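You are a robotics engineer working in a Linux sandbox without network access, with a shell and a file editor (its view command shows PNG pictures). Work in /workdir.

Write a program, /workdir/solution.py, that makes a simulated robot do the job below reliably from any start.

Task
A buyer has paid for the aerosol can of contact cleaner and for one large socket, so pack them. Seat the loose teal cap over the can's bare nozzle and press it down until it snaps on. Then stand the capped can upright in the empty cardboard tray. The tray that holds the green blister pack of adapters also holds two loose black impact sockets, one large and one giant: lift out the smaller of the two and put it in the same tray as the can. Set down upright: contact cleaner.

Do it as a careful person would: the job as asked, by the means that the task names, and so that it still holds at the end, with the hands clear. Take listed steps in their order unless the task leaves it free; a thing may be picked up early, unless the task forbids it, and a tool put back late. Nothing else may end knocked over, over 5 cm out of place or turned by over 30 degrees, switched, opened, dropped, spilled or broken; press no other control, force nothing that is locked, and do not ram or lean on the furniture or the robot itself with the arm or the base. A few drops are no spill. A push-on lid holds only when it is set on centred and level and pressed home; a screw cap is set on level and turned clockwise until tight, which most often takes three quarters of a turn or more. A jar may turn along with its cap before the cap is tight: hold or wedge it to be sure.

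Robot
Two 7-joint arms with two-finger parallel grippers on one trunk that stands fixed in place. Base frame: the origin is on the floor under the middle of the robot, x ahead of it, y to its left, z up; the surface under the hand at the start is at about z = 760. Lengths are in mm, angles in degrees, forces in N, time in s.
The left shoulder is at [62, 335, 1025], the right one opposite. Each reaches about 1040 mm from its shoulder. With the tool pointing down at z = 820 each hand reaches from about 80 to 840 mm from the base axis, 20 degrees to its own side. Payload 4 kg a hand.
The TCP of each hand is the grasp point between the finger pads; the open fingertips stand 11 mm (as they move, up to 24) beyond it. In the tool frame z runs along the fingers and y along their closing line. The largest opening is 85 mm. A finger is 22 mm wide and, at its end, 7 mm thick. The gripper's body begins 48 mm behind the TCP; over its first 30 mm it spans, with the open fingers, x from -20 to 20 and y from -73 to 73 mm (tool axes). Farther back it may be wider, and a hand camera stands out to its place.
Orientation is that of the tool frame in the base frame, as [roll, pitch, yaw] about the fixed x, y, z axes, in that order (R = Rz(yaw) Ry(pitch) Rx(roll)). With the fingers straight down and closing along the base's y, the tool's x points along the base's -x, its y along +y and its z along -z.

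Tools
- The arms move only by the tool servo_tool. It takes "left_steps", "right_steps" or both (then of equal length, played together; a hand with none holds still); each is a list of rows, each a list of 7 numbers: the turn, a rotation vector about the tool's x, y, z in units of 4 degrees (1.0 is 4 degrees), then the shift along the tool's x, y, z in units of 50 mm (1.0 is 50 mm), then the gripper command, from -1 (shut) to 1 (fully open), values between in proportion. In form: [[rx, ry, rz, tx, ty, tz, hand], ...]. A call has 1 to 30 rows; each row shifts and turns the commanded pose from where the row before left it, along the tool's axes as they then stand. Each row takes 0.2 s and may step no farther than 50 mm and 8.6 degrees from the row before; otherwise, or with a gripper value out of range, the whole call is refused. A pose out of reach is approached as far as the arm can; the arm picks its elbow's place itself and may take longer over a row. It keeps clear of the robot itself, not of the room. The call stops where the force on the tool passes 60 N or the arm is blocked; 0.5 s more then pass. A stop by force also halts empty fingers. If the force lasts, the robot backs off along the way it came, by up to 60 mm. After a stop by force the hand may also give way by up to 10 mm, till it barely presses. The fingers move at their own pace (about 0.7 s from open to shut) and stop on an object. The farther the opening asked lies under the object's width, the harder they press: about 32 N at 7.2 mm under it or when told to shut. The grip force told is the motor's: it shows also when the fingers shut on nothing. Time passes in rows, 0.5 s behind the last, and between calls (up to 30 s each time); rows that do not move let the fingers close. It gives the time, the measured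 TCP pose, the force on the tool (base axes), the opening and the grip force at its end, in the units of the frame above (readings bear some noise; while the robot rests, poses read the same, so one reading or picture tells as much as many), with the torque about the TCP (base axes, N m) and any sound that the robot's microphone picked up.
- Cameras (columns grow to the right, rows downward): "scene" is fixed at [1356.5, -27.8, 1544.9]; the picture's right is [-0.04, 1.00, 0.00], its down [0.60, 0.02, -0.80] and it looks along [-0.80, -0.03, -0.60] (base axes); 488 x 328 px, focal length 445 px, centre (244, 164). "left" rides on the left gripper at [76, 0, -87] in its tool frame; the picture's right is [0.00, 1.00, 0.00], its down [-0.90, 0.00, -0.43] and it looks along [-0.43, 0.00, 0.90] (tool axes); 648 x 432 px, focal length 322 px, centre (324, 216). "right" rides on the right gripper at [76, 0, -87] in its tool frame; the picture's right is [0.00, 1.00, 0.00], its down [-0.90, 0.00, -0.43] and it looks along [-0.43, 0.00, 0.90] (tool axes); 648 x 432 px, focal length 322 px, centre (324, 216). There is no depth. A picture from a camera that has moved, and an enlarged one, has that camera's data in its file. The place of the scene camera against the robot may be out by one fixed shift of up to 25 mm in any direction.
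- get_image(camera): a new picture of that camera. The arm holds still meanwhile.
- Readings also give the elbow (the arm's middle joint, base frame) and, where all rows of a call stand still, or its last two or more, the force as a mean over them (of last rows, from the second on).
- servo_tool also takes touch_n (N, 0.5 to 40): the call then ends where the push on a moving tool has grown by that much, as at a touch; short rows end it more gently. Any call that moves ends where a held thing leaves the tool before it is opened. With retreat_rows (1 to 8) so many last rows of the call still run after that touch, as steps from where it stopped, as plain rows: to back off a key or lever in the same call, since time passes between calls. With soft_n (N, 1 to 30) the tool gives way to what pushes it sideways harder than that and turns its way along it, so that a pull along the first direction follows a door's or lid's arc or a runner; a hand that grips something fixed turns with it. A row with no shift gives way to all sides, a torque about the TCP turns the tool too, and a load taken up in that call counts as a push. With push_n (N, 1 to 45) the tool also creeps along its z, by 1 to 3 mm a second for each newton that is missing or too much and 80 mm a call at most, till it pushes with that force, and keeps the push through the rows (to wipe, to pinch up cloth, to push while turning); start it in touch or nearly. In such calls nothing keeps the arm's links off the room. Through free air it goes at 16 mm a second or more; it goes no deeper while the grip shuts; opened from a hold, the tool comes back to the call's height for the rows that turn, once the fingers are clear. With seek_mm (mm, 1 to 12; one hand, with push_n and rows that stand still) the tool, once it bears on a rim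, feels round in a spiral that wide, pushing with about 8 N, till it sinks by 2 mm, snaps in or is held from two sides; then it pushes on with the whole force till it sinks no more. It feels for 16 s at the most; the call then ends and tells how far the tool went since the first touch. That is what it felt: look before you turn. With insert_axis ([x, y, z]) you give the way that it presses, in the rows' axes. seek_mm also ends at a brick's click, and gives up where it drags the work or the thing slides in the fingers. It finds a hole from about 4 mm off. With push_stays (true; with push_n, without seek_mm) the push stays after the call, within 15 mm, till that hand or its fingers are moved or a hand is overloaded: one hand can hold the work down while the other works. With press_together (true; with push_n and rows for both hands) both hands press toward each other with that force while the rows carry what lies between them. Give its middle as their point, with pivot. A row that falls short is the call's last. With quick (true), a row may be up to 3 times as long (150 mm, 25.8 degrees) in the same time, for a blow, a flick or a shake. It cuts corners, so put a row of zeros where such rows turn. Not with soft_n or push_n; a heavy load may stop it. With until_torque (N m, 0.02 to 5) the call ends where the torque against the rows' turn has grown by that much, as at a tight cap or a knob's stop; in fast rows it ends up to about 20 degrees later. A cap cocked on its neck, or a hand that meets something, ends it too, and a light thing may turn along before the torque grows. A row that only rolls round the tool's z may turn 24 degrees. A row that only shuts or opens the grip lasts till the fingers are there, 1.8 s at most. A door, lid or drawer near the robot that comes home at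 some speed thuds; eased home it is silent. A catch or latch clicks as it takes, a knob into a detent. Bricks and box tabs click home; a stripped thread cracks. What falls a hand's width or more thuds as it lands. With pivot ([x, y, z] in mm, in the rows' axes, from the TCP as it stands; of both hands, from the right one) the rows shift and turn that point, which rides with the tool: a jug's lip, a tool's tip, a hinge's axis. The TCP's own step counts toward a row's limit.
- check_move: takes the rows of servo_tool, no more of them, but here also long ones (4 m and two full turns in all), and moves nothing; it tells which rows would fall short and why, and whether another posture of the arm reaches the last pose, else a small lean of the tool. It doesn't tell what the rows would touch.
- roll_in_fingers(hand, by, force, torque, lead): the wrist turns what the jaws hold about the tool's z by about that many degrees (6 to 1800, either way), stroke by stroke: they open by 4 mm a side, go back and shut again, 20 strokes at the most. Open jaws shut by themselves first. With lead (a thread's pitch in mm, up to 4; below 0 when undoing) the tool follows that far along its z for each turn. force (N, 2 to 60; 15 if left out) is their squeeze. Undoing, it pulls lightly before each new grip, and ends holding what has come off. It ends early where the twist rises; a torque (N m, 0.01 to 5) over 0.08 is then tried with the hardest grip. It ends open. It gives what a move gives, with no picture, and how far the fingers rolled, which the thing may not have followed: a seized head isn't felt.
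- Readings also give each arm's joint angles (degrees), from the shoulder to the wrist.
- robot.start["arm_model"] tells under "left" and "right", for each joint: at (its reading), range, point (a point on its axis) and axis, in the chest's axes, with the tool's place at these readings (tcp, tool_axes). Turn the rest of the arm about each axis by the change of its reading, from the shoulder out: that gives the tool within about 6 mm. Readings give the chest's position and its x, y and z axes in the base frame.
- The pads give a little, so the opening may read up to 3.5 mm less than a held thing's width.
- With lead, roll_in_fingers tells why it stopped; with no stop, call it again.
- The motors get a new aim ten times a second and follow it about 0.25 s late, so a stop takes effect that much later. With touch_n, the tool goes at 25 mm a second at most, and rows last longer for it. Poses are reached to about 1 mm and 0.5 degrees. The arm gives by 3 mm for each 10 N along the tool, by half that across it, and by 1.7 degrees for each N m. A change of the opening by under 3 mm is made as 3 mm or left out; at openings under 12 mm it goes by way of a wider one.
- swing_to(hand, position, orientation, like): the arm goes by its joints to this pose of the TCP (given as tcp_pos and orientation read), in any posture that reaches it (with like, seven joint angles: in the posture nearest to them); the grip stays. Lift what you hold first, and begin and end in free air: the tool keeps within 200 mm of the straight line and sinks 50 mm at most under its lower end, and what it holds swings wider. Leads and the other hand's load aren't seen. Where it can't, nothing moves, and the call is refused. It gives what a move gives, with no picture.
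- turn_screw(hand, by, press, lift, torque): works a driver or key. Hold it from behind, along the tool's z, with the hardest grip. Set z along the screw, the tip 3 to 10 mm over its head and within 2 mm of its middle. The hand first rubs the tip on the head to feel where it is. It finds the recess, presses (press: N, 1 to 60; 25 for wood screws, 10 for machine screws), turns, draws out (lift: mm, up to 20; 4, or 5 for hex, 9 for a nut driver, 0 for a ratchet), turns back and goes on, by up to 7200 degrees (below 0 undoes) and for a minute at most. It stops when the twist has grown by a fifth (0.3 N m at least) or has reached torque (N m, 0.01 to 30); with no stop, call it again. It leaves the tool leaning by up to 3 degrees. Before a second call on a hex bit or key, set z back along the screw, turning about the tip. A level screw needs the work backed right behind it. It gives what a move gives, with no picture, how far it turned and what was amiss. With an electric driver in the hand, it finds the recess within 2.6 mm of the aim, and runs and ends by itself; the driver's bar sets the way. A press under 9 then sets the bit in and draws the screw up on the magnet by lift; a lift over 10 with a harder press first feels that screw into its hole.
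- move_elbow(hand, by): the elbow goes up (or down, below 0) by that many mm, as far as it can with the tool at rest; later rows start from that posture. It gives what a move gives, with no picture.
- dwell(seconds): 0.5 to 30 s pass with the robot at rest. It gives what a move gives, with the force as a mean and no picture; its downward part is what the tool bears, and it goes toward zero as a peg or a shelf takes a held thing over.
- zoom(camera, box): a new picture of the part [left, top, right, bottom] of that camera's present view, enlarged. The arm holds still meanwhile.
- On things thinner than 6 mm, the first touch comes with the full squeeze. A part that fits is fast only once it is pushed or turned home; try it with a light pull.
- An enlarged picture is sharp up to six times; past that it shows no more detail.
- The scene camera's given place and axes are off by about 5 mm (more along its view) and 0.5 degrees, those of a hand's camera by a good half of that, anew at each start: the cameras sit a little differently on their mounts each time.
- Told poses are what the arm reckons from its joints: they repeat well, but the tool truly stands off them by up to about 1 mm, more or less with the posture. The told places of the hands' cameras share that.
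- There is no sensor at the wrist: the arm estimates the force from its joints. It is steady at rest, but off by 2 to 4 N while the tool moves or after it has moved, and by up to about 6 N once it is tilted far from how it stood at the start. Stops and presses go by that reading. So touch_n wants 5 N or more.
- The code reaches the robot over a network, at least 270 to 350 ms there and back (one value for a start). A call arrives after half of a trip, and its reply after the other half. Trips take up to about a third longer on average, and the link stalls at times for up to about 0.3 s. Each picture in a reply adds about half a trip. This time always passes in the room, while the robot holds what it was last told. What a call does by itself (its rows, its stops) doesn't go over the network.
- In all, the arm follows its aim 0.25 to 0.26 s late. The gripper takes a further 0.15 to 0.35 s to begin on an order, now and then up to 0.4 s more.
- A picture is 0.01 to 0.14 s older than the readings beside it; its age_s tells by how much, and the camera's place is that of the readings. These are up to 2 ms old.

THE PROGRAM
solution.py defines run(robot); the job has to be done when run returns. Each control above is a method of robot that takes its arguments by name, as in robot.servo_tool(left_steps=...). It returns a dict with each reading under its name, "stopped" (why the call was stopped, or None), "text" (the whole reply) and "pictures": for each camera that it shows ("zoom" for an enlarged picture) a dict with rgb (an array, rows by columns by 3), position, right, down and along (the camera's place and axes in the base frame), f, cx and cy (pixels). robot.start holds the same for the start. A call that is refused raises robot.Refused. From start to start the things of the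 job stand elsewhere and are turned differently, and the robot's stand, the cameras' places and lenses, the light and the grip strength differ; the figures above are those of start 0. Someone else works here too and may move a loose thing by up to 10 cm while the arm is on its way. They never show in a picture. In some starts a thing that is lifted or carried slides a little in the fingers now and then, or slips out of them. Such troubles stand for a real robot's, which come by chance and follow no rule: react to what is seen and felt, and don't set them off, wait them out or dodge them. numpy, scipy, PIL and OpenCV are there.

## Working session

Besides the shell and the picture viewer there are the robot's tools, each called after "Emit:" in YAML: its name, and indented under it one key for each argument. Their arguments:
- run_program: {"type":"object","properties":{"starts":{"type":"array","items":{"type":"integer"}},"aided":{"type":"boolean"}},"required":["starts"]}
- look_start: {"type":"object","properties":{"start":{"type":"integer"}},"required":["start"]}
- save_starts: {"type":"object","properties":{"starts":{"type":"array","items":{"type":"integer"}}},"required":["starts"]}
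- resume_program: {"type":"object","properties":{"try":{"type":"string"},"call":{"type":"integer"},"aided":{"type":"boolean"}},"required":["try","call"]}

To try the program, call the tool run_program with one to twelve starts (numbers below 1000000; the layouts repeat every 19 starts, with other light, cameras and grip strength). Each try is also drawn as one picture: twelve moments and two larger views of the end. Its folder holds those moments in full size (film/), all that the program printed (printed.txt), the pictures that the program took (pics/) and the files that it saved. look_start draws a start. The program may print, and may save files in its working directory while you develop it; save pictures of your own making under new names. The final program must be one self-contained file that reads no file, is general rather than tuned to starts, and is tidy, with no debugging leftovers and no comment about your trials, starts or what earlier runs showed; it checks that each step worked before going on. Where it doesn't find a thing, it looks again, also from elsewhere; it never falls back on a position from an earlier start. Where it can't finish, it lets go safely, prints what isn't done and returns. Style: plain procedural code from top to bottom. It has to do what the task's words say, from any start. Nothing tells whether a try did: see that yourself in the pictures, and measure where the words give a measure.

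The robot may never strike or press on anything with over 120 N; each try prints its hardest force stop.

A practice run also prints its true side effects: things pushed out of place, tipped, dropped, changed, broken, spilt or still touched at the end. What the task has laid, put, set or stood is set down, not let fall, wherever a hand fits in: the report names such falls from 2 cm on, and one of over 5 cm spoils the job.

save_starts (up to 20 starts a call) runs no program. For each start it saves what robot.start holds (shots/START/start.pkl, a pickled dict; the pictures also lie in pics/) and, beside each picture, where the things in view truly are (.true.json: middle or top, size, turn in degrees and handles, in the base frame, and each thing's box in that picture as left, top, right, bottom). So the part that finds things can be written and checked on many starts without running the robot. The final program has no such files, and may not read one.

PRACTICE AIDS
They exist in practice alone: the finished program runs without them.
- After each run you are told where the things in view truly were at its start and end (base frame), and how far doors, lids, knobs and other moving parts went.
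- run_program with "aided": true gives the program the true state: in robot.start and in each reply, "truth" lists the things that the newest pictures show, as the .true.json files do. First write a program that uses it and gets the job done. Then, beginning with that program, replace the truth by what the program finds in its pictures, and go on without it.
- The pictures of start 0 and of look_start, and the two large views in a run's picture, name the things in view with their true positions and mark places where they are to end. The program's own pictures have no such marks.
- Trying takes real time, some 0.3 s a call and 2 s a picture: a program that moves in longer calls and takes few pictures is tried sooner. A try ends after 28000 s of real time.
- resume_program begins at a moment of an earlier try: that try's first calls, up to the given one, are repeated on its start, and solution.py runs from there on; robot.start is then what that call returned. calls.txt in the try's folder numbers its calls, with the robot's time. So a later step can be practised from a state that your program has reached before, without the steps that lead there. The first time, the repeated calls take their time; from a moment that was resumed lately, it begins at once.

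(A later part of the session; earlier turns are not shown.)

```bash
cd /workdir && cat src/d_arm.py; cat src/z_dev.py
```

```text
# ---------------------------------------------------------------- moving the arms

def call(control, **arguments):
    reply = state["reading"] = control(**arguments)
    state["snapped"] |= "snap" in str(reply.get("heard"))
    return reply


def tcp(hand):
    return np.array(state["reading"][hand + "_tcp_pos"], float)


def axes_of(hand):
    return Rotation.from_euler("xyz", state["reading"][hand + "_orientation"], degrees=True).as_matrix()


def gap_of(hand):
    return state["reading"][hand + "_finger_gap"]


def attitude(hand):
    """The hand's yaw, within half a turn of the way the arm points, and its tilt."""
    axes, ahead = axes_of(hand), heading(hand, tcp(hand))
    yaw = ahead + wrap(np.degrees(np.arctan2(axes[0, 1], -axes[1, 1])) - ahead)
    return yaw, np.degrees(np.arctan2(axes[:, 2] @ unit(yaw), -axes[2, 2]))


def take(hand):
    """A new picture from the hand's camera, with its layers."""
    pic = dict(state["robot"].get_image(camera=hand)["pictures"][hand])
    for key in ("position", "right", "down", "along"):
        pic[key] = np.asarray(pic[key], float)
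    pic["position"] = pic["position"] + state["mount"][hand] @ [pic["right"], pic["down"]]
    return add_layers(pic, hand, tcp(hand), axes_of(hand), gap_of(hand))


def play(hand, rows, **options):
    """Runs the rows; tells whether they ended at a touch."""
    rows = [[float(v) for v in row] + [state["grip"][hand] / (OPEN / 2) - 1] for row in rows]
    for first in range(0, len(rows), 30):
        stopped = call(state["robot"].servo_tool, **{hand + "_steps": rows[first:first + 30]}, **options)["stopped"]
        if stopped and "left the tool" in stopped:
            state["home"][hand] = None
            raise Missed("the held thing slipped out")
        if stopped and "touch_n" not in options:
            raise Missed("the %s arm was stopped" % hand)
        if stopped:
            return True
    return False


def rows_to(hand, target, yaw, tilt, step):
    """Rows along a straight line on which yaw and tilt change evenly."""
    (yaw0, tilt0), axes, way = attitude(hand), axes_of(hand), target - tcp(hand)
    count = int(np.ceil(max(np.linalg.norm(way) / step, np.hypot(yaw - yaw0, tilt - tilt0) / 7.5, 1)))
    rows = []
    for share in np.arange(1, count + 1) / count:
        ahead = tool_axes(yaw0 + share * (yaw - yaw0), tilt0 + share * (tilt - tilt0))
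        twist = np.degrees(Rotation.from_matrix(axes.T @ ahead).as_rotvec())
        rows.append([*(twist / 4), *(axes.T @ way / count / 50)])
        axes = ahead
    return rows


def move(hand, target, yaw=None, tilt=None, step=40):
    """Goes straight to a pose; without yaw and tilt the hand keeps its attitude."""
    if yaw is None:
        yaw, tilt = attitude(hand)
    for _ in range(3):
        play(hand, rows_to(hand, target, yaw, tilt, step))
        if np.linalg.norm(tcp(hand) - target) < 2:
            return
    if np.linalg.norm(tcp(hand) - target) > 8:
        raise Missed("the %s hand can't reach its aim" % hand)


def rise(hand, height=TRAVEL_HEIGHT):
    if tcp(hand)[2] < height - 5:
        move(hand, within_reach(hand, at_height(tcp(hand), height), *attitude(hand)))


def swing(hand, position, yaw, tilt):
    """Goes high up and then by the joints to a high pose, with the elbow over the arm."""
    rise(hand, SWING_HEIGHT)
    wrist = position - WRIST_BEHIND_TCP * tool_axes(yaw, tilt)[:, 2]
    ahead, aside = (1 if hand == "right" else -1) * np.array([heading(hand, wrist), wrap(yaw - heading(hand, wrist))])
    bend = [aside, -70, 0] if tilt == SIDE_TILT else [0, 60, aside]
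    orientation = Rotation.from_matrix(tool_axes(yaw, tilt)).as_euler("xyz", degrees=True)
    for higher in (0, 0, 20, 40):
        try:
            reply = call(state["robot"].swing_to, hand=hand, position=[float(v) for v in position + [0, 0, higher]],
                         orientation=[float(v) for v in orientation],
                         like=[float(v) for v in (ahead, 20, 0, 100, *bend)])
        except state["robot"].Refused:
            continue
        if reply["stopped"]:
            raise Stuck("the %s arm was stopped" % hand)
        return
    raise Missed("the %s arm finds no way" % hand)


def travel(hand, target, yaw, tilt):
    """Goes up clear of everything on the bench and then over to a high pose."""
    joints = state["reading"][hand + "_joint angles"]
    if joints[5] < 0 or abs(joints[2]) > 70:
        upright = heading(hand, target), LOOK_TILT
        swing(hand, within_reach(hand, at_height(target, LOOKOUT_HEIGHT), *upright), *upright)
    rise(hand)
    move(hand, target, yaw, tilt)


def feel_to(hand, target, force, step=3):
    """Moves the hand until it touches with that force; tells whether it did."""
    return play(hand, rows_to(hand, target, *attitude(hand), step), touch_n=force)


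def feel_down(hand, lowest, force, step=3):
    return feel_to(hand, at_height(tcp(hand), lowest), force, step)


def grip(hand, opening):
    if state["grip"][hand] != opening:
        state["grip"][hand] = opening
        play(hand, [[0] * 6])


def close_on(hand, kind):
    """Grips a thing, checks its width and notes where it came from."""
    grip(hand, kind["grip"])
    state["handled"].add(kind["name"])
    if not max(kind["grip"] + 1, kind["width"] - 8) < gap_of(hand) < kind["width"] + 4:
        raise Missed("the fingers didn't get hold of the " + kind["name"])
    state["home"][hand] = (tcp(hand), *attitude(hand))


def check_held(hand):
    if gap_of(hand) < state["grip"][hand] + 1:
        state["home"][hand] = None
        raise Missed("the held thing slipped out")


def set_down(hand, z, slack=30):
    """Lowers a held thing until it stands, with the TCP at z or up to slack higher, and lets go.

    A touch higher up counts once two more pushes have got no farther.
    """
    heights = [np.inf]
    for _ in range(8):
        heights.append(tcp(hand)[2])
        if not feel_down(hand, z - 14, 6, step=5 if heights[-1] > z + 100 else 3):
            raise Missed("nothing bears the held thing there")
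        if tcp(hand)[2] < z + 4 or heights[-2] - tcp(hand)[2] < 4:
            break
    check_held(hand)
    if tcp(hand)[2] > z + slack:
        raise Missed("the held thing came down on something")
    grip(hand, OPEN)
    state["home"][hand] = None


def carry(hand, aim, yaw, lift, can=None):
    """Lifts a held thing, high over the can if that is in the way, and sets it down with the TCP at aim."""
    start, (yaw0, tilt) = tcp(hand), attitude(hand)
    height = aim[2] + lift
    for share in np.linspace(0.2, 0.9, 8) if can is not None else ():
        place = at_height(start + share * (aim - start), aim[2] + lift)
        if min(room_beside_can(can, place, yaw0 + share * (yaw - yaw0), tilt), apart(place, can) - 66) < 5:
            height = aim[2] + 200
    move(hand, at_height(start, height), step=25)
    check_held(hand)
    move(hand, at_height(aim, height), yaw, tilt)
    check_held(hand)
    set_down(hand, aim[2])


def withdraw(hand):
    """Takes the open hand away along its fingers and then up."""
    if tcp(hand)[2] < TRAVEL_HEIGHT - 5:
        play(hand, rows_to(hand, tcp(hand) - 70 * axes_of(hand)[:, 2], *attitude(hand), 10))
        rise(hand)


def let_go(hand):
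    """Puts back whatever the hand still holds and takes the hand clear.

    Should the way back fail, the next call sets the thing down where it is.
    """
    if state["home"][hand] is not None:
        place, yaw, tilt = state["home"][hand]
        if yaw is not None and apart(tcp(hand), place) > 10:
            state["home"][hand] = (place, None, None)
            rise(hand)
            move(hand, at_height(place, TRAVEL_HEIGHT), yaw, tilt)
        set_down(hand, place[2], np.inf)
    grip(hand, OPEN if gap_of(hand) < 70 else state["grip"][hand])
    withdraw(hand)


# ---------------------------------------------------------------- looking and picking

WATCH_POSE = (np.array([600.0, 110.0, 1120.0]), -85.0, 55.0)
PARK_POSE = (np.array([450.0, -500.0, 1050.0]), -20.0, 10.0)
LOOKOUTS = {"right": [(500, -280), (700, -300), (560, -130), (520, -480)],
            "left": [(560, 300), (680, 300), (500, 450), (560, 150)]}


def look_from(hand, lookout):
    pose = heading(hand, lookout), LOOK_TILT
    travel(hand, within_reach(hand, at_height(lookout, LOOKOUT_HEIGHT), *pose), *pose)
    return take(hand)


def search(hand, find):
    """Looks for a thing from one lookout after another; for the right hand the left one helps."""
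    for lookout in LOOKOUTS[hand]:
        for camera in ("right", "left") if hand == "right" else ("left",):
            found = find(look_from(hand, lookout) if camera == hand else take(camera))
            if found is not None and sum(apart(found, place) < 30 for place in state["false sightings"]) < 2:
                return found
    return None


def must_find(hand, name, find):
    found = search(hand, find)
    if found is None:
        state["vain searches"] += 1
        raise (Missed if state["vain searches"] < 3 else Stuck)("%s isn't to be seen" % name)
    return found


def overhead(hand, find, place, aside=0.0):
    """The thing's pose and picture from straight above it, with the hand turned that far aside."""
    for _ in range(4):
        yaw = heading(hand, place) + aside
        position = at_height(place, max(TRAVEL_HEIGHT, place[2] + 130)) - 32 * unit(yaw)
        travel(hand, within_reach(hand, position, yaw, LOOK_TILT), yaw, LOOK_TILT)
        pic = take(hand)
        found = find(pic, place)
        if found is None:
            break
        if apart(found, place) < 20:
            return found, pic
        place = found
    state["false sightings"].append(place)
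    raise Missed("the thing isn't where it was seen")


def sight(hand, find, place):
    """Like overhead; the first time, two turned looks also tell how the camera sits on its mount."""
    if hand in state["mount known"]:
        return overhead(hand, find, place)
    state["mount"][hand] = np.zeros(2)
    first, one = overhead(hand, find, place, 50)
    second, other = overhead(hand, find, first, -50)
    lever = np.c_[one["right"] - other["right"], one["down"] - other["down"]]
    shift = np.linalg.solve(lever[:2], (second - first)[:2])
    if np.linalg.norm(shift) < 15:
        place = first[:3] + shift @ [one["right"], one["down"]]
        state["mount"][hand] = shift
        found, pic = overhead(hand, find, at_height(place, first[2]))
        if apart(found, place) < 2.5:
            state["mount known"].add(hand)
            return found, pic
    raise Missed("the thing moved while it was being measured")


def blocked_yaws(thing):
    """The yaws at which the fingers couldn't get down beside the thing where it is now."""
    return [yaw for place, yaw in state["blocked"] if apart(place, thing) < 15]


def roomiest_yaw(hand, kind, pic, thing, position, tilt, can):
    """The yaw at which the open fingers find the most room beside a thing."""
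    fingers = lattice([-11, 11], np.array([-1, 1]) * (kind["open"] / 2 + 11), [0])
    knuckles = lattice([-14, 14], np.array([-1, 1]) * (kind["open"] / 2 + 34), [-40])
    body = np.vstack([fingers, fingers - [0, 0, 30], knuckles, knuckles * [1, 0.8, 1]])
    ahead = heading(hand, position)
    aside = wrap(thing[3] - ahead + np.arange(0, 360, kind["period"] if thing[4] == 90 else 5))
    yaws = ahead + aside[np.abs(aside) <= 115]
    bodies = np.array([body @ tool_axes(yaw, tilt).T + position for yaw in yaws])
    own = placed(kind["outline"] * [1.25, 1.25, 1.1], thing)
    room = np.maximum(*(room_on(pic, ground, bodies, own).min(1) for ground in ("bench", "brown")))
    score = np.minimum(room, 15) - 0.02 * np.abs(yaws - ahead)
    for k, yaw in enumerate(yaws):
        if can is not None:
            score[k] = min(score[k], room_beside_can(can, position, yaw, tilt) - 10)
        if state["tray"] is not None and outside_tray(state["tray"], position) < 0:
            score[k] = min(score[k], -max(outside_tray(state["tray"], point) for point in bodies[k, :8]))
        if wrist_reach(hand, at_height(position, TRAVEL_HEIGHT), yaw, tilt) > WRIST_REACH:
            score[k] -= 200
        score[k] -= sum(30 for tried in blocked_yaws(thing) if abs(wrap(2 * (yaw - tried))) < 50)
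    return yaws[score.argmax()]


def still_there(pic, kind, find, thing):
    if thing[4]:
        return kind is CAN or filled(pic, kind["layer"], kind["shape"], thing) > 0.7
    found = find(pic, thing)
    return found is not None and apart(found, thing) < 6


def pick_from_above(hand, kind, find, thing, pic, tilt, can=None):
    """Lowers the fingers round a thing, after a last look that it is still there, and grips it."""
    position = thing[:3] - kind["middle"] * unit(thing[3]) + [0, 0, 15 if kind is SOCKET and not thing[4] else 7]
    yaw = roomiest_yaw(hand, kind, pic, thing, position, tilt, can)
    grip(hand, kind["open"])
    travel(hand, at_height(position, TRAVEL_HEIGHT), yaw, tilt)
    move(hand, position + [0, 0, 70])
    if not still_there(take(hand), kind, find, thing):
        raise Missed("the %s isn't where it was seen" % kind["name"])
    if feel_down(hand, position[2], 9, step=5) and tcp(hand)[2] > position[2] + 6:
        state["blocked"].append((thing, yaw))
        if kind is not SOCKET or tcp(hand)[2] > thing[2] + 24:
            raise Missed("the fingers came down on something")
    close_on(hand, kind)


# ---------------------------------------------------------------- righting what has fallen over

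def room_to_tip(pic, spots, yaw, edge, own, can):
    """The right hand's room for tipping a thing at each spot towards yaw, over an edge that far ahead."""
    room = np.full(len(spots), np.inf)
    for offset, tilt in (([0, 0, 30], TIP_TILT), ((edge + 30) * unit(yaw) + [0, 0, edge], TIP_TILT - 90)):
        footprint = at_height(offset, 0) + circles((35, 0), count=8)
        body = np.vstack([GRIPPER_SHAPE @ tool_axes(yaw, tilt).T + offset, footprint])
        low = body[body[:, 2] < 70] * [1, 1, 0]
        room = np.minimum(room, room_on(pic, "bench", spots[:, None] + low, own).min(1))
        if can is not None:
            room = np.minimum(room, apart(spots[:, None] + body, can).min(1) - CAN_RADIUS - 10)
        high = spots + at_height(offset - 70 * tool_axes(yaw, tilt)[:, 2], TRAVEL_HEIGHT - TABLE)
        aside = np.abs(wrap(yaw - heading("right", spots.T)))
        room[(wrist_reach("right", high, yaw, tilt) > WRIST_REACH) | (np.abs(aside - 85) > 32)] = -np.inf
    return room


def tip_over(kind, thing, yaw, edge):
    """Grips a thing and rolls it a quarter turn towards yaw, over an edge that far ahead."""
    yaw = wrap(yaw)
    ready = thing[:3] - 70 * tool_axes(yaw, TIP_TILT)[:, 2]
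    travel("right", at_height(ready, TRAVEL_HEIGHT), yaw, TIP_TILT)
    move("right", ready)
    if feel_to("right", thing[:3], 9, step=5) and np.linalg.norm(tcp("right") - thing[:3]) > 8:
        raise Missed("the fingers came down on something")
    close_on("right", kind)
    state["home"]["right"] = None
    pivot = axes_of("right").T @ (at_height(thing[:3] + edge * unit(yaw), TABLE) - tcp("right"))
    play("right", [[0, -7.5 / 4, 0, 0, 0, 0]] * 12, pivot=[float(v) for v in pivot])
    set_down("right", TABLE + edge)


def right_up(kind, find, thing, can=None):
    """One step towards standing a fallen thing up: a quarter turn, or a move to where there is room for it.

    Which end of a lying cap or socket is its top is known only if it was upside down before.
    """
    bench = look_from("right", (state["nearest x"] - 70, np.clip(thing[1], -480, -330)))
    thing, pic = overhead("right", find, thing)
    if not thing[4]:
        return
    laid, state["laid"] = state["laid"], None
    ends_known = kind is CAN or (thing[4] == 90 and laid is not None and apart(laid, thing) < 60)
    if ends_known and kind is not CAN:
        thing[3] = laid[3] + wrap(2 * (thing[3] - laid[3])) / 2
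    edge = kind["foot"] if thing[4] == 90 else kind["width"] / 2
    own = placed(kind["outline"] * [1.4, 1.4, 1.1], thing)
    yaws = thing[3] + 180 + np.arange(0, 360, 360 if ends_known else 180 if thing[4] == 90 else 10)
    rooms = [room_to_tip(bench, at_height(thing, TABLE)[None], yaw, edge, own, can)[0] for yaw in yaws]
    if max(rooms) > 8:
        yaw = yaws[np.argmax(rooms)]
        tip_over(kind, thing, yaw, edge)
        state["laid"] = np.r_[thing[:3] + 2 * edge * unit(yaw), yaw + 180] if thing[4] == 180 else None
        return
    spots = lattice(state["nearest x"] + np.arange(-10, 160, 10), np.arange(-660, -100, 10), [TABLE])
    yaws = np.array([-105, -90, -75, 60, 75, 90])
    twists = wrap(yaws + 180 - thing[3]) if ends_known else wrap(2 * (yaws - thing[3])) / 2
    rooms = np.array([room_to_tip(bench, spots, yaw, edge, own, can) for yaw in yaws])
    merit = np.minimum(rooms, 45) - 0.02 * apart(spots, thing) - 0.05 * np.abs(twists)[:, None]
    way, place = np.unravel_index(merit.argmax(), merit.shape)
    if rooms[way, place] < 10:
        raise Missed("there is no room to stand the %s up" % kind["name"])
    pick_from_above("right", kind, find, thing, pic, least_tilt("right", thing, 45), can)
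    aim = at_height(spots[place] + kind["middle"] * unit(yaws[way]), tcp("right")[2])
    aside = wrap(attitude("right")[0] + twists[way] - heading("right", aim))
    free = room_on(bench, "bench", np.linspace(at_height(tcp("right"), TABLE), at_height(aim, TABLE), 12), own)
    carry("right", aim, heading("right", aim) + (aside if ends_known else wrap(2 * aside) / 2),
          20 if free.min() > 40 + kind["middle"] else 72, can)
    state["laid"] = np.r_[aim, yaws[way] + 180] if ends_known else None




# ================= development hooks (not part of the final program)
import pickle, builtins, functools, sys, time
LOG = open('log.txt', 'w')
def log(*a): builtins.print(*a, file=LOG, flush=True)
def print(*a): builtins.print(*a); log('PRINT', *a)
_T = {}; _n = [0]
_K = {'lid': 'lid', 'contact cleaner can': 'can', 'large impact socket': 'sock', 'sold tray': 'tray'}
def _r(v):
    if isinstance(v, dict): return v.get('name') or 'pic%s' % v.get('n')
    if isinstance(v, (tuple, list)): return [_r(x) for x in v]
    if isinstance(v, np.ndarray): return np.round(v, 1).tolist() if v.size < 10 else 'arr'
    if isinstance(v, float): return round(float(v), 1)
    return getattr(v, '__name__', v)
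def _truth(reply):
    for t in reply.get('truth') or []:
        n = _K.get(t['name'])
        if n:
            c = np.array(t.get('centre', t.get('top')))
            if n not in _T or np.abs(c - _T[n]['c']).max() > 1.5 or t.get('tilt') != _T[n].get('tilt'):
                if n != 'tray' or n not in _T or np.abs(c - _T[n]['c'])[:2].max() > 1.5: log('        truth', n, c, 'tilt', t.get('tilt'), 'yaw', t['yaw'])
            _T[n] = dict(t, c=c)
_call = call
def call(control, **k):
    r = _call(control, **k)
    h = k.get('hand') or ('left' if 'left_steps' in k else 'right')
    log('    t%.1f' % r['clock'], h[0], r[h + '_tcp_pos'], _r(attitude(h)), 'F', r[h + '_wrist_force'], 'gap', r[h + '_finger_gap'], r[h + '_grasp_force'],
        'J', np.round(r[h + '_joint angles']).astype(int).tolist(), 'el', int(r[h + '_elbow'][2]), (r['stopped'] or '')[30:90], r.get('heard', ''))
    _truth(r)
    return r
_add = add_layers
def add_layers(pic, hand, position, axes, gap):
    _n[0] += 1; pic['n'] = _n[0]
    raw = {k: pic[k] for k in ('rgb', 'position', 'right', 'down', 'along', 'f', 'cx', 'cy')}
    out = _add(pic, hand, position, axes, gap)
    pickle.dump(dict(pic=raw, cam=hand, cast=state['cast'][hand], T=dict(_T), r={k: v for k, v in state['reading'].items() if k not in ('pictures', 'truth')}), open('p%03d_%s.pkl' % (_n[0], hand), 'wb'))
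    return out
def _trace(name):
    f = globals()[name]
    @functools.wraps(f)
    def g(*a, **k):
        t0 = time.process_time(); out = f(*a, **k); log('  ', name, _r(a), '->', _r(out), '%.1fs' % (time.process_time() - t0)); return out
    globals()[name] = g
for _name in ['find_cap', 'find_close_cap', 'slide_clear', 'find_bare_can', 'find_valve', 'find_tray', 'find_pack', 'find_socket', 'roomiest_yaw', 'handover_spot', 'place_for_socket', 'side_yaw', 'find_fallen_cap', 'find_fallen_can', 'find_fallen_socket', 'tip_over', 'carry', 'least_tilt']:
    if _name in globals(): _trace(_name)
_run = run
def run(robot):
    _truth(robot.start)
    _run(robot)
    log('mount', state['mount'], 'clock', state['reading']['clock'])
```

```bash
cd /workdir && cat -n src/e_job.py; cat build.sh; cat dev/e5.py dev/f1.py
```

```text
     1	# ---------------------------------------------------------------- capping the can
     2	
     3	def cap_on_bench(pic, near=None):
     4	    return find_cap(pic, TABLE)
     5	
     6	
     7	def cap_on_can(pic, near=None):
     8	    cap = find_cap(pic, TABLE + SEAT_HEIGHT)
     9	    in_tray = cap is not None and state["tray"] is not None and outside_tray(state["tray"], cap) < 0
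    10	    return find_cap(pic, TRAY_FLOOR + SEAT_HEIGHT) if in_tray else cap
    11	
    12	
    13	def cap_anywhere(pic, near=None):
    14	    cap = cap_on_can(pic)
    15	    if cap is None:
    16	        cap = find_fallen_cap(pic) if "cap" in state["handled"] else cap_on_bench(pic)
    17	    return cap
    18	
    19	
    20	def cap_in_hand(pic, shape, offset):
    21	    """The cap's pose in the right hand, given its offset from the TCP when it was gripped."""
    22	    yaw = attitude("right")[0]
    23	    pose = find_close_cap(pic, shape, np.r_[tcp("right") + turn(yaw) @ offset, yaw, 0])
    24	    if pose is None:
    25	        check_held("right")
    26	        raise Missed("the held thing isn't seen in the fingers")
    27	    return pose
    28	
    29	
    30	def line_up_cap(offset, can):
    31	    """Brings the held cap level over the nozzle; returns how far its middle is above the TCP."""
    32	    for _ in range(6):
    33	        yaw = heading("right", can)
    34	        rise("right")
    35	        move("right", at_height(can, TRAVEL_HEIGHT + 10) - 62 * unit(yaw), yaw, 0, step=25)
    36	        pic = take("right")
    37	        cap = cap_in_hand(pic, SQUEEZED_CAP_SHAPE, offset)
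    38	        valve = find_valve(pic, can)
    39	        if valve is None or apart(valve, can) > 20:
    40	            can = find_bare_can(take("left")) if valve is None else valve
    41	            if can is None:
    42	                break
    43	            continue
    44	        pitch = cap[4] if abs(cap[4]) > 7 else 0.0
    45	        lever = turn(yaw, -pitch) @ turn(yaw).T @ (cap[:3] - tcp("right"))
    46	        move("right", at_height(valve, TABLE + CAN_HEIGHT + 12 + CAP_HEIGHT / 2) - lever, yaw, pitch, step=20)
    47	        can = find_bare_can(take("left"))
    48	        if can is None or apart(can, valve) < 20:
    49	            return lever[2]
    50	    raise Missed("the can isn't where it was seen")
    51	
    52	
    53	def press_cap_home(above_tcp):
    54	    """Seats the held cap with a light touch, then grips harder and presses."""
    55	    seated = TABLE + SEAT_HEIGHT + CAP_HEIGHT / 2 - above_tcp
    56	    if not feel_down("right", seated - 16, 7) or tcp("right")[2] > seated + 12:
    57	        raise Missed("the cap doesn't sit down on the can")
    58	    state["home"]["right"] = None
    59	    grip("right", 55)
    60	    feel_down("right", tcp("right")[2] - 25, 26, step=2)
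    61	    grip("right", OPEN)
    62	
    63	
    64	def press_with_fingertips(cap):
    65	    """Presses on the middle of a cap that sits loose on the can."""
    66	    top = cap[2] + CAP_HEIGHT / 2
    67	    grip("right", 14)
    68	    move("right", at_height(cap, top + 45), heading("right", cap), 0)
    69	    feel_down("right", top + 5, 30, step=2)
    70	    move("right", at_height(cap, top + 60))
    71	
    72	
    73	def cap_the_can():
    74	    """Tells whether the cap has snapped on."""
    75	    cap, pic = sight("right", cap_anywhere, must_find("right", "the cap", cap_anywhere))
    76	    if "cap" not in state["handled"]:
    77	        state["nearest x"] = cap[0]
    78	    if cap[2] > TABLE + SEAT_HEIGHT:
    79	        press_with_fingertips(cap)
    80	        return state["snapped"]
    81	    can = find_bare_can(take("left"))
    82	    if can is None:
    83	        can = must_find("right", "the can", find_bare_can)
    84	    if cap[4]:
    85	        right_up(CAP, cap_anywhere, cap, can)
    86	        return False
    87	    pick_from_above("right", CAP, cap_on_bench, cap, pic, 0, can)
    88	    press_cap_home(line_up_cap(np.array([0, 0, cap[2] - tcp("right")[2]]), can))
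    89	    return state["snapped"]
    90	
    91	
    92	# ---------------------------------------------------------------- standing the can in the tray
    93	
    94	def capped_can(pic, near=None):
    95	    can = cap_on_can(pic)
    96	    return find_fallen_can(pic) if can is None else can
    97	
    98	
    99	def empty_tray(pic):
   100	    return find_tray(pic, (750, -300), 300, range(-90, 90, 15), 0.93)
   101	
   102	
   103	def measure_tray():
   104	    """The tray from straight above, where its outline merges with no other tray's."""
   105	    near = must_find("right", "the empty tray", empty_tray) if state["tray"] is None else state["tray"]
   106	    pic = look_from("right", near[:3] - 110 * unit(heading("right", near)))
   107	    tray = find_tray(pic, near, 132, range(-90, 90, 15), 0.7, 0.7)
   108	    if tray is not None:
   109	        state["tray"] = tray
   110	    if state["tray"] is None:
   111	        raise Missed("the tray isn't where it was seen")
   112	    return state["tray"]
   113	
   114	
   115	def tray_now():
   116	    """The tray as last measured, unless the watching left hand sees that it has been moved."""
   117	    pic, last = take("left"), state["tray"]
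   118	    _, support = fit_outline(pic, "card", TRAY_SHAPE, last, [0, 1, 3], (8, 6))
   119	    if support < 0.55:
   120	        tray = find_tray(pic, last, 132, last[3] + np.array([-15, 0, 15]), 0.55, max(0.55, support + 0.2))
   121	        if tray is not None and apart(tray, last) > 20 and abs(tray[3] - last[3]) < 35:
   122	            state["tray"] = tray
   123	    return state["tray"]
   124	
   125	
   126	def place_for_can(tray):
   127	    """The middle of the tray's half that lies away from the right shoulder."""
   128	    along = unit(tray[3])
   129	    return tray[:3] + 55 * np.sign(along @ (tray[:3] - SHOULDER["right"])) * along
   130	
   131	
   132	def side_yaw(place):
   133	    """A yaw for holding the can from the side that leaves the wrist room to draw back."""
   134	    ahead = heading("right", place)
   135	    for yaw in ahead + np.arange(0, 95, 5):
   136	        drawn_back = at_height(place, TABLE + 90) - 80 * tool_axes(yaw, SIDE_TILT)[:, 2]
   137	        if wrist_reach("right", drawn_back, yaw, SIDE_TILT) > 310:
   138	            break
   139	    return yaw
   140	
   141	
   142	def pick_up_can(can):
   143	    """Grips the capped can round its body; returns the cap's offset from the TCP."""
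   144	    yaw = side_yaw(can)
   145	    position = at_height(can, can[2] - 63) - 3 * unit(yaw)
   146	    ready = position - 80 * tool_axes(yaw, SIDE_TILT)[:, 2]
   147	    swing("right", at_height(ready, SWING_HEIGHT), yaw, SIDE_TILT)
   148	    move("right", ready)
   149	    found = find_close_cap(take("right"), CAP_AND_BAND_SHAPE, np.r_[can[:3], yaw, 0])
   150	    if found is None or np.any(np.abs(turn(yaw).T @ (found - can)[:3]) > [15, 7, 15]):
   151	        raise Missed("the can isn't where it was seen")
   152	    move("right", position, step=20)
   153	    close_on("right", CAN)
   154	    return turn(yaw).T @ (can[:3] - tcp("right"))
   155	
   156	
   157	def carry_can(offset):
   158	    """Takes the can just over the rim to its place, watching how it hangs, and sets it down.
   159	
   160	    A can that slides in the fingers is set down early, so that it can be gripped afresh. Its foot
   161	    may have dragged, so the hand first goes back a little the way it came.
   162	    """
   163	    cap = cap_in_hand(take("right"), CAP_AND_BAND_SHAPE, offset)
   164	    bias = cap[:3] - tcp("right") - turn(attitude("right")[0]) @ offset
   165	    tray, hand = tray_now(), tcp("right")
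   166	    for stage in range(40):
   167	        before, hand, (yaw, tilt) = hand, tcp("right"), attitude("right")
   168	        lever = cap[:3] - bias - hand
   169	        depth, slide = CAN["foot"] - lever[2], offset[2] - lever[2]
   170	        aim = place_for_can(tray) - lever
   171	        way, outside = apart(aim, hand), outside_tray(tray, hand)
   172	        within = outside < -CAN_RADIUS - 15
   173	        if slide > 25 and (within or outside > CAN_RADIUS + 10):
   174	            move("right", hand + at_height(before - hand, 0) * 18 / max(apart(before, hand), 45))
   175	            set_down("right", (TRAY_FLOOR if within else TABLE) + depth)
   176	            raise Missed("the can slid in the fingers")
   177	        if stage > 0 and way < 12:
   178	            set_down("right", TRAY_FLOOR + depth)
   179	            return
   180	        height = (TRAY_FLOOR + 25 if within else TRAY_RIM + 15) + depth
   181	        if hand[2] < height - 6:
   182	            move("right", at_height(hand, height), step=20)
   183	        else:
   184	            share = 1 if within else min(1, max(45, outside - CAN_RADIUS - 15) / way)
   185	            upright = SIDE_TILT if abs(cap[4]) < 7 and abs(tilt - SIDE_TILT) < 3 else tilt + cap[4]
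   186	            move("right", at_height(hand + share * (aim - hand), height),
   187	                 yaw + share * (side_yaw(aim) - yaw), np.clip(upright, 40, 85), step=30)
   188	            tray = tray_now()
   189	        cap = cap_in_hand(take("right"), CAP_AND_BAND_SHAPE, offset)
   190	    raise Missed("the can doesn't get to the tray")
   191	
   192	
   193	def pack_the_can():
   194	    """Tells whether the can has been set down upright at its place in the tray."""
   195	    measure_tray()
   196	    can, _ = sight("right", capped_can, must_find("right", "the capped can", capped_can))
   197	    if can[4]:
   198	        right_up(CAN, capped_can, can)
   199	        return False
   200	    carry_can(pick_up_can(can))
   201	    place = at_height(tcp("right"), can[2])
   202	    withdraw("right")
   203	    state["can"], _ = overhead("right", cap_on_can, place)
   204	    return apart(state["can"], place_for_can(measure_tray())) < 40
   205	
   206	
   207	# ---------------------------------------------------------------- fetching the socket
   208	
   209	def any_socket(pic, near, reach, ground):
   210	    socket = find_socket(pic, near, reach, ground)
   211	    if socket is None and "socket" in state["handled"]:
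   212	        socket = find_fallen_socket(pic, near, reach, ground)
   213	    return socket
   214	
   215	
   216	def socket_by_pack(pic, near=None):
   217	    if near is not None:
   218	        return any_socket(pic, near, 110, "card")
   219	    pack = find_pack(pic)
   220	    return None if pack is None else any_socket(pic, pack, 240, "card")
   221	
   222	
   223	def socket_passed_over(pic, near=None):
   224	    """The socket on the bench on the right hand's side, or in the can's tray."""
   225	    socket = any_socket(pic, *((np.array([560, -330]), 420) if near is None else (near, 110)), "bench")
   226	    if socket is None:
   227	        socket = any_socket(pic, state["tray"], 190, "card")
   228	        if socket is not None and (outside_tray(state["tray"], socket) > 0 or apart(socket, state["can"]) < 50):
   229	            return None
   230	    return socket
   231	
   232	
   233	def free_if_hemmed_in(hand, socket, pic, ground):
   234	    """Where the fingers can't get round the socket, their shut tips draw it out to where there is room."""
   235	    if socket[4] or len(blocked_yaws(socket)) < 2:
   236	        return
   237	    state["blocked"].clear()
   238	    spots = disc_around(socket, 45, 5, socket[2])
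   239	    way = spots[room_on(pic, ground, spots, placed(SOCKET_SHAPE * 1.25, socket)).argmax()] - socket[:3]
   240	    yaw = heading(hand, socket) + wrap(4 * (socket[3] - heading(hand, socket))) / 4
   241	    tilt = least_tilt(hand, socket, 45)
   242	    on_top = socket[:3] + [0, 0, SOCKET["foot"]] - 24 * tool_axes(yaw, tilt)[:, 2]
   243	    grip(hand, 0)
   244	    travel(hand, at_height(on_top, TRAVEL_HEIGHT), yaw, tilt)
   245	    move(hand, on_top + [0, 0, 20])
   246	    feel_down(hand, on_top[2] - 15, 8)
   247	    feel_to(hand, tcp(hand) + way, 20)
   248	    rise(hand)
   249	    raise Missed("the socket was hemmed in")
   250	
   251	
   252	def handover_spot():
   253	    """Bare bench that both hands reach, as far from its edge as may be."""
   254	    pic = look_from("right", LOOKOUTS["right"][0])
   255	    spots = lattice(state["nearest x"] + np.arange(-15, 400, 5), np.arange(-400, 100, 5), [TABLE])
   256	    spots = spots[apart(spots, SHOULDER["left"]) < 735]
   257	    room = room_on(pic, "bench", spots)
   258	    best = np.argmax(np.minimum(room, 65) + 0.15 * spots[:, 0])
   259	    if room[best] < 45:
   260	        raise Stuck("there is no bare bench to pass the socket over")
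   261	    return spots[best]
   262	
   263	
   264	def socket_to_bench():
   265	    """The left hand lifts the socket out and sets it down where the right one can take it."""
   266	    if state["spot"] is None:
   267	        state["spot"] = handover_spot()
   268	    travel("right", *PARK_POSE)
   269	    socket, pic = sight("left", socket_by_pack, must_find("left", "the large socket", socket_by_pack))
   270	    state["lifted out"] = False
   271	    free_if_hemmed_in("left", socket, pic, "brown")
   272	    pick_from_above("left", SOCKET, socket_by_pack, socket, pic, 10)
   273	    hold = tcp("left")[2] - TRAY_FLOOR
   274	    move("left", at_height(tcp("left"), CLUTTER_TOP + 35 + hold), step=25)
   275	    check_held("left")
   276	    state["lifted out"] = True
   277	    move("left", at_height(state["spot"], CLUTTER_TOP - 12 + hold), heading("left", state["spot"]), 10)
   278	    check_held("left")
   279	    set_down("left", TABLE + hold)
   280	    withdraw("left")
   281	
   282	
   283	def place_for_socket(tray, can, hold, tilt):
   284	    """The TCP's place in the tray, near the robot, that keeps the gripper well clear of the can."""
   285	    spots = placed(lattice(np.arange(-80, 81, 20), np.arange(-40, 41, 20), [0]), tray)
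   286	    spots[:, 2] = TRAY_FLOOR + hold
   287	
   288	    def merit(spot):
   289	        yaw = heading("right", spot)
   290	        room = min(room_beside_can(can, spot, yaw, tilt), apart(spot, can) - 63, 35)
   291	        too_far = max(wrist_reach("right", spot + [0, 0, 70], yaw, tilt) - WRIST_REACH, 0)
   292	        return room - 5 * too_far - 0.05 * apart(spot, SHOULDER["right"]) - 0.02 * apart(spot, tray)
   293	
   294	    return max(spots, key=merit)
   295	
   296	
   297	def socket_to_tray(socket):
   298	    """Tells whether the right hand has set the socket down in the tray."""
   299	    socket, pic = sight("right", socket_passed_over, socket)
   300	    within = outside_tray(tray_now(), socket) < 0
   301	    free_if_hemmed_in("right", socket, pic, "card" if within else "bench")
   302	    if socket[4] and state["rightings left"]:
   303	        state["rightings left"] -= 1
   304	        right_up(SOCKET, socket_passed_over, socket, state["can"])
   305	        return False
   306	    aim = place_for_socket(state["tray"], state["can"], 43, 25)
   307	    tilt = max(least_tilt("right", aim), least_tilt("right", socket, 30))
   308	    pick_from_above("right", SOCKET, socket_passed_over, socket, pic, tilt, state["can"])
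   309	    aim = place_for_socket(tray_now(), state["can"], tcp("right")[2] - socket[2] + SOCKET["foot"], tilt)
   310	    carry("right", aim, heading("right", aim), 20 if within else TRAY_RIM + 18 - TRAY_FLOOR, state["can"])
   311	    withdraw("right")
   312	    socket, _ = overhead("right", socket_passed_over, at_height(aim, TRAY_FLOOR + SOCKET["foot"]))
   313	    return not (socket[4] and state["rightings left"]) and outside_tray(state["tray"], socket) < -25
   314	
   315	
   316	def pack_the_socket():
   317	    """Once it is out of its tray, the socket is sought on the right hand's side first."""
   318	    if state["lifted out"]:
   319	        travel("left", *WATCH_POSE)
   320	        socket = search("right", socket_passed_over)
   321	        if socket is not None:
   322	            return socket_to_tray(socket)
   323	    socket_to_bench()
   324	    return False
   325	
   326	
   327	def check_the_tray():
   328	    """A last look from above that the capped can still stands in the tray."""
   329	    can, _ = sight("right", cap_on_can, state["can"])
   330	    return outside_tray(measure_tray(), can) < -25
   331	
   332	
   333	# ---------------------------------------------------------------- the job
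   334	
   335	def persist(step):
   336	    """Runs a step until it has worked, each time with clear hands and from a fresh look."""
   337	    for _ in range(TRIES):
   338	        try:
   339	            let_go("left")
   340	            let_go("right")
   341	            if step():
   342	                return
   343	        except Missed as miss:
   344	            print("Trying again:", miss)
   345	    raise Stuck("it didn't work in %d tries" % TRIES)
   346	
   347	
   348	def begin(robot):
   349	    state.update({"robot": robot, "reading": robot.start, "cast": {}, "mount known": set(),
   350	                  "mount": {"left": np.zeros(2), "right": np.zeros(2)}, "grip": {"left": OPEN, "right": OPEN},
   351	                  "home": {"left": None, "right": None}, "handled": set(), "blocked": [], "false sightings": [],
   352	                  "vain searches": 0, "snapped": False, "nearest x": None, "tray": None, "can": None,
   353	                  "spot": None, "lifted out": False, "laid": None, "rightings left": 14})
   354	
   355	
   356	def run(robot):
   357	    begin(robot)
   358	    steps = [("snap the cap on", cap_the_can), ("stand the can in the tray", pack_the_can),
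   359	             ("put the socket in the tray", pack_the_socket), ("check the tray", check_the_tray)]
   360	    try:
   361	        swing("right", at_height(LOOKOUTS["right"][0], LOOKOUT_HEIGHT), 0, LOOK_TILT)
   362	        swing("left", *WATCH_POSE)
   363	        take("left")
   364	        while steps:
   365	            persist(steps[0][1])
   366	            steps.pop(0)
   367	        print("Done: the capped can and the large socket stand in the tray.")
   368	    except (Stuck, Missed, robot.Refused) as trouble:
   369	        for hand in SHOULDER:
   370	            try:
   371	                let_go(hand)
   372	            except (Missed, robot.Refused):
   373	                print("The %s hand couldn't be cleared." % hand)
   374	        print("Stopped: %s. Not done: %s." % (trouble, "; ".join(name for name, _ in steps)))
#!/bin/bash
cd /workdir
cat src/a_head.py src/b_geom.py src/c_see.py src/d_arm.py src/e_job.py > solution.py
[ "$1" = dev ] && cat src/z_dev.py $2 >> solution.py
python -m py_compile solution.py && wc -l solution.py; rm -rf __pycache__
def run(robot):
    begin(robot); _truth(robot.start)
    for h in SHOULDER: withdraw(h)
    travel("right", at_height(LOOKOUTS["right"][0], LOOKOUT_HEIGHT), 0, LOOK_TILT); travel("left", *WATCH_POSE); take('left'); take('right')
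    state['tray']=find_tray(take('left'),(750,-300),300,range(-90,90,15),0.6)
    state['can'],_=overhead('right',cap_on_can,at_height(place_for_can(state['tray']),917))
    state['nearest x']=state['tray'][0]-290; state['spot']=state['tray'][:3]+[-200,185,-27]; state['lifted out']=True; state['handled']|={'socket'}
    persist(pack_the_socket); print('done')
# forced falls
FORCE = {('cap','right'):1.0, ('socket','left'):0.7, ('socket','right'):0.7}
_F = {}
_close = close_on
def close_on(hand, kind):
    _close(hand, kind); _F['kind'] = kind['name']
_play = play
def play(hand, rows, **o):
    rng = _F.setdefault('rng', np.random.default_rng(int(abs(state['robot'].start['left_tcp_pos'][0]) * 10) + 1))
    key = (_F.get('kind'), hand)
    if state['home'][hand] is not None and key in FORCE and key not in _F and not o and len(rows) > 2 and np.hypot(*(axes_of(hand) @ np.sum(rows, 0)[3:6])[:2]) * 50 > 60:
        _F[key] = 1
        if rng.random() < FORCE[key]:
            k = len(rows) - 3 if hand == 'left' else int(rng.integers(0, max(len(rows) - 2, 1)))
            g = state['grip'][hand] / 42.5 - 1
            call(state['robot'].servo_tool, **{hand + '_steps': [[float(v) for v in r] + [g if i < k else 1.0] for i, r in enumerate(rows[:30])]})
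            log('FORCED', key, k, len(rows)); state['home'][hand] = None; state['grip'][hand] = OPEN
            raise Missed('forced fall of ' + key[0])
    return _play(hand, rows, **o)
```

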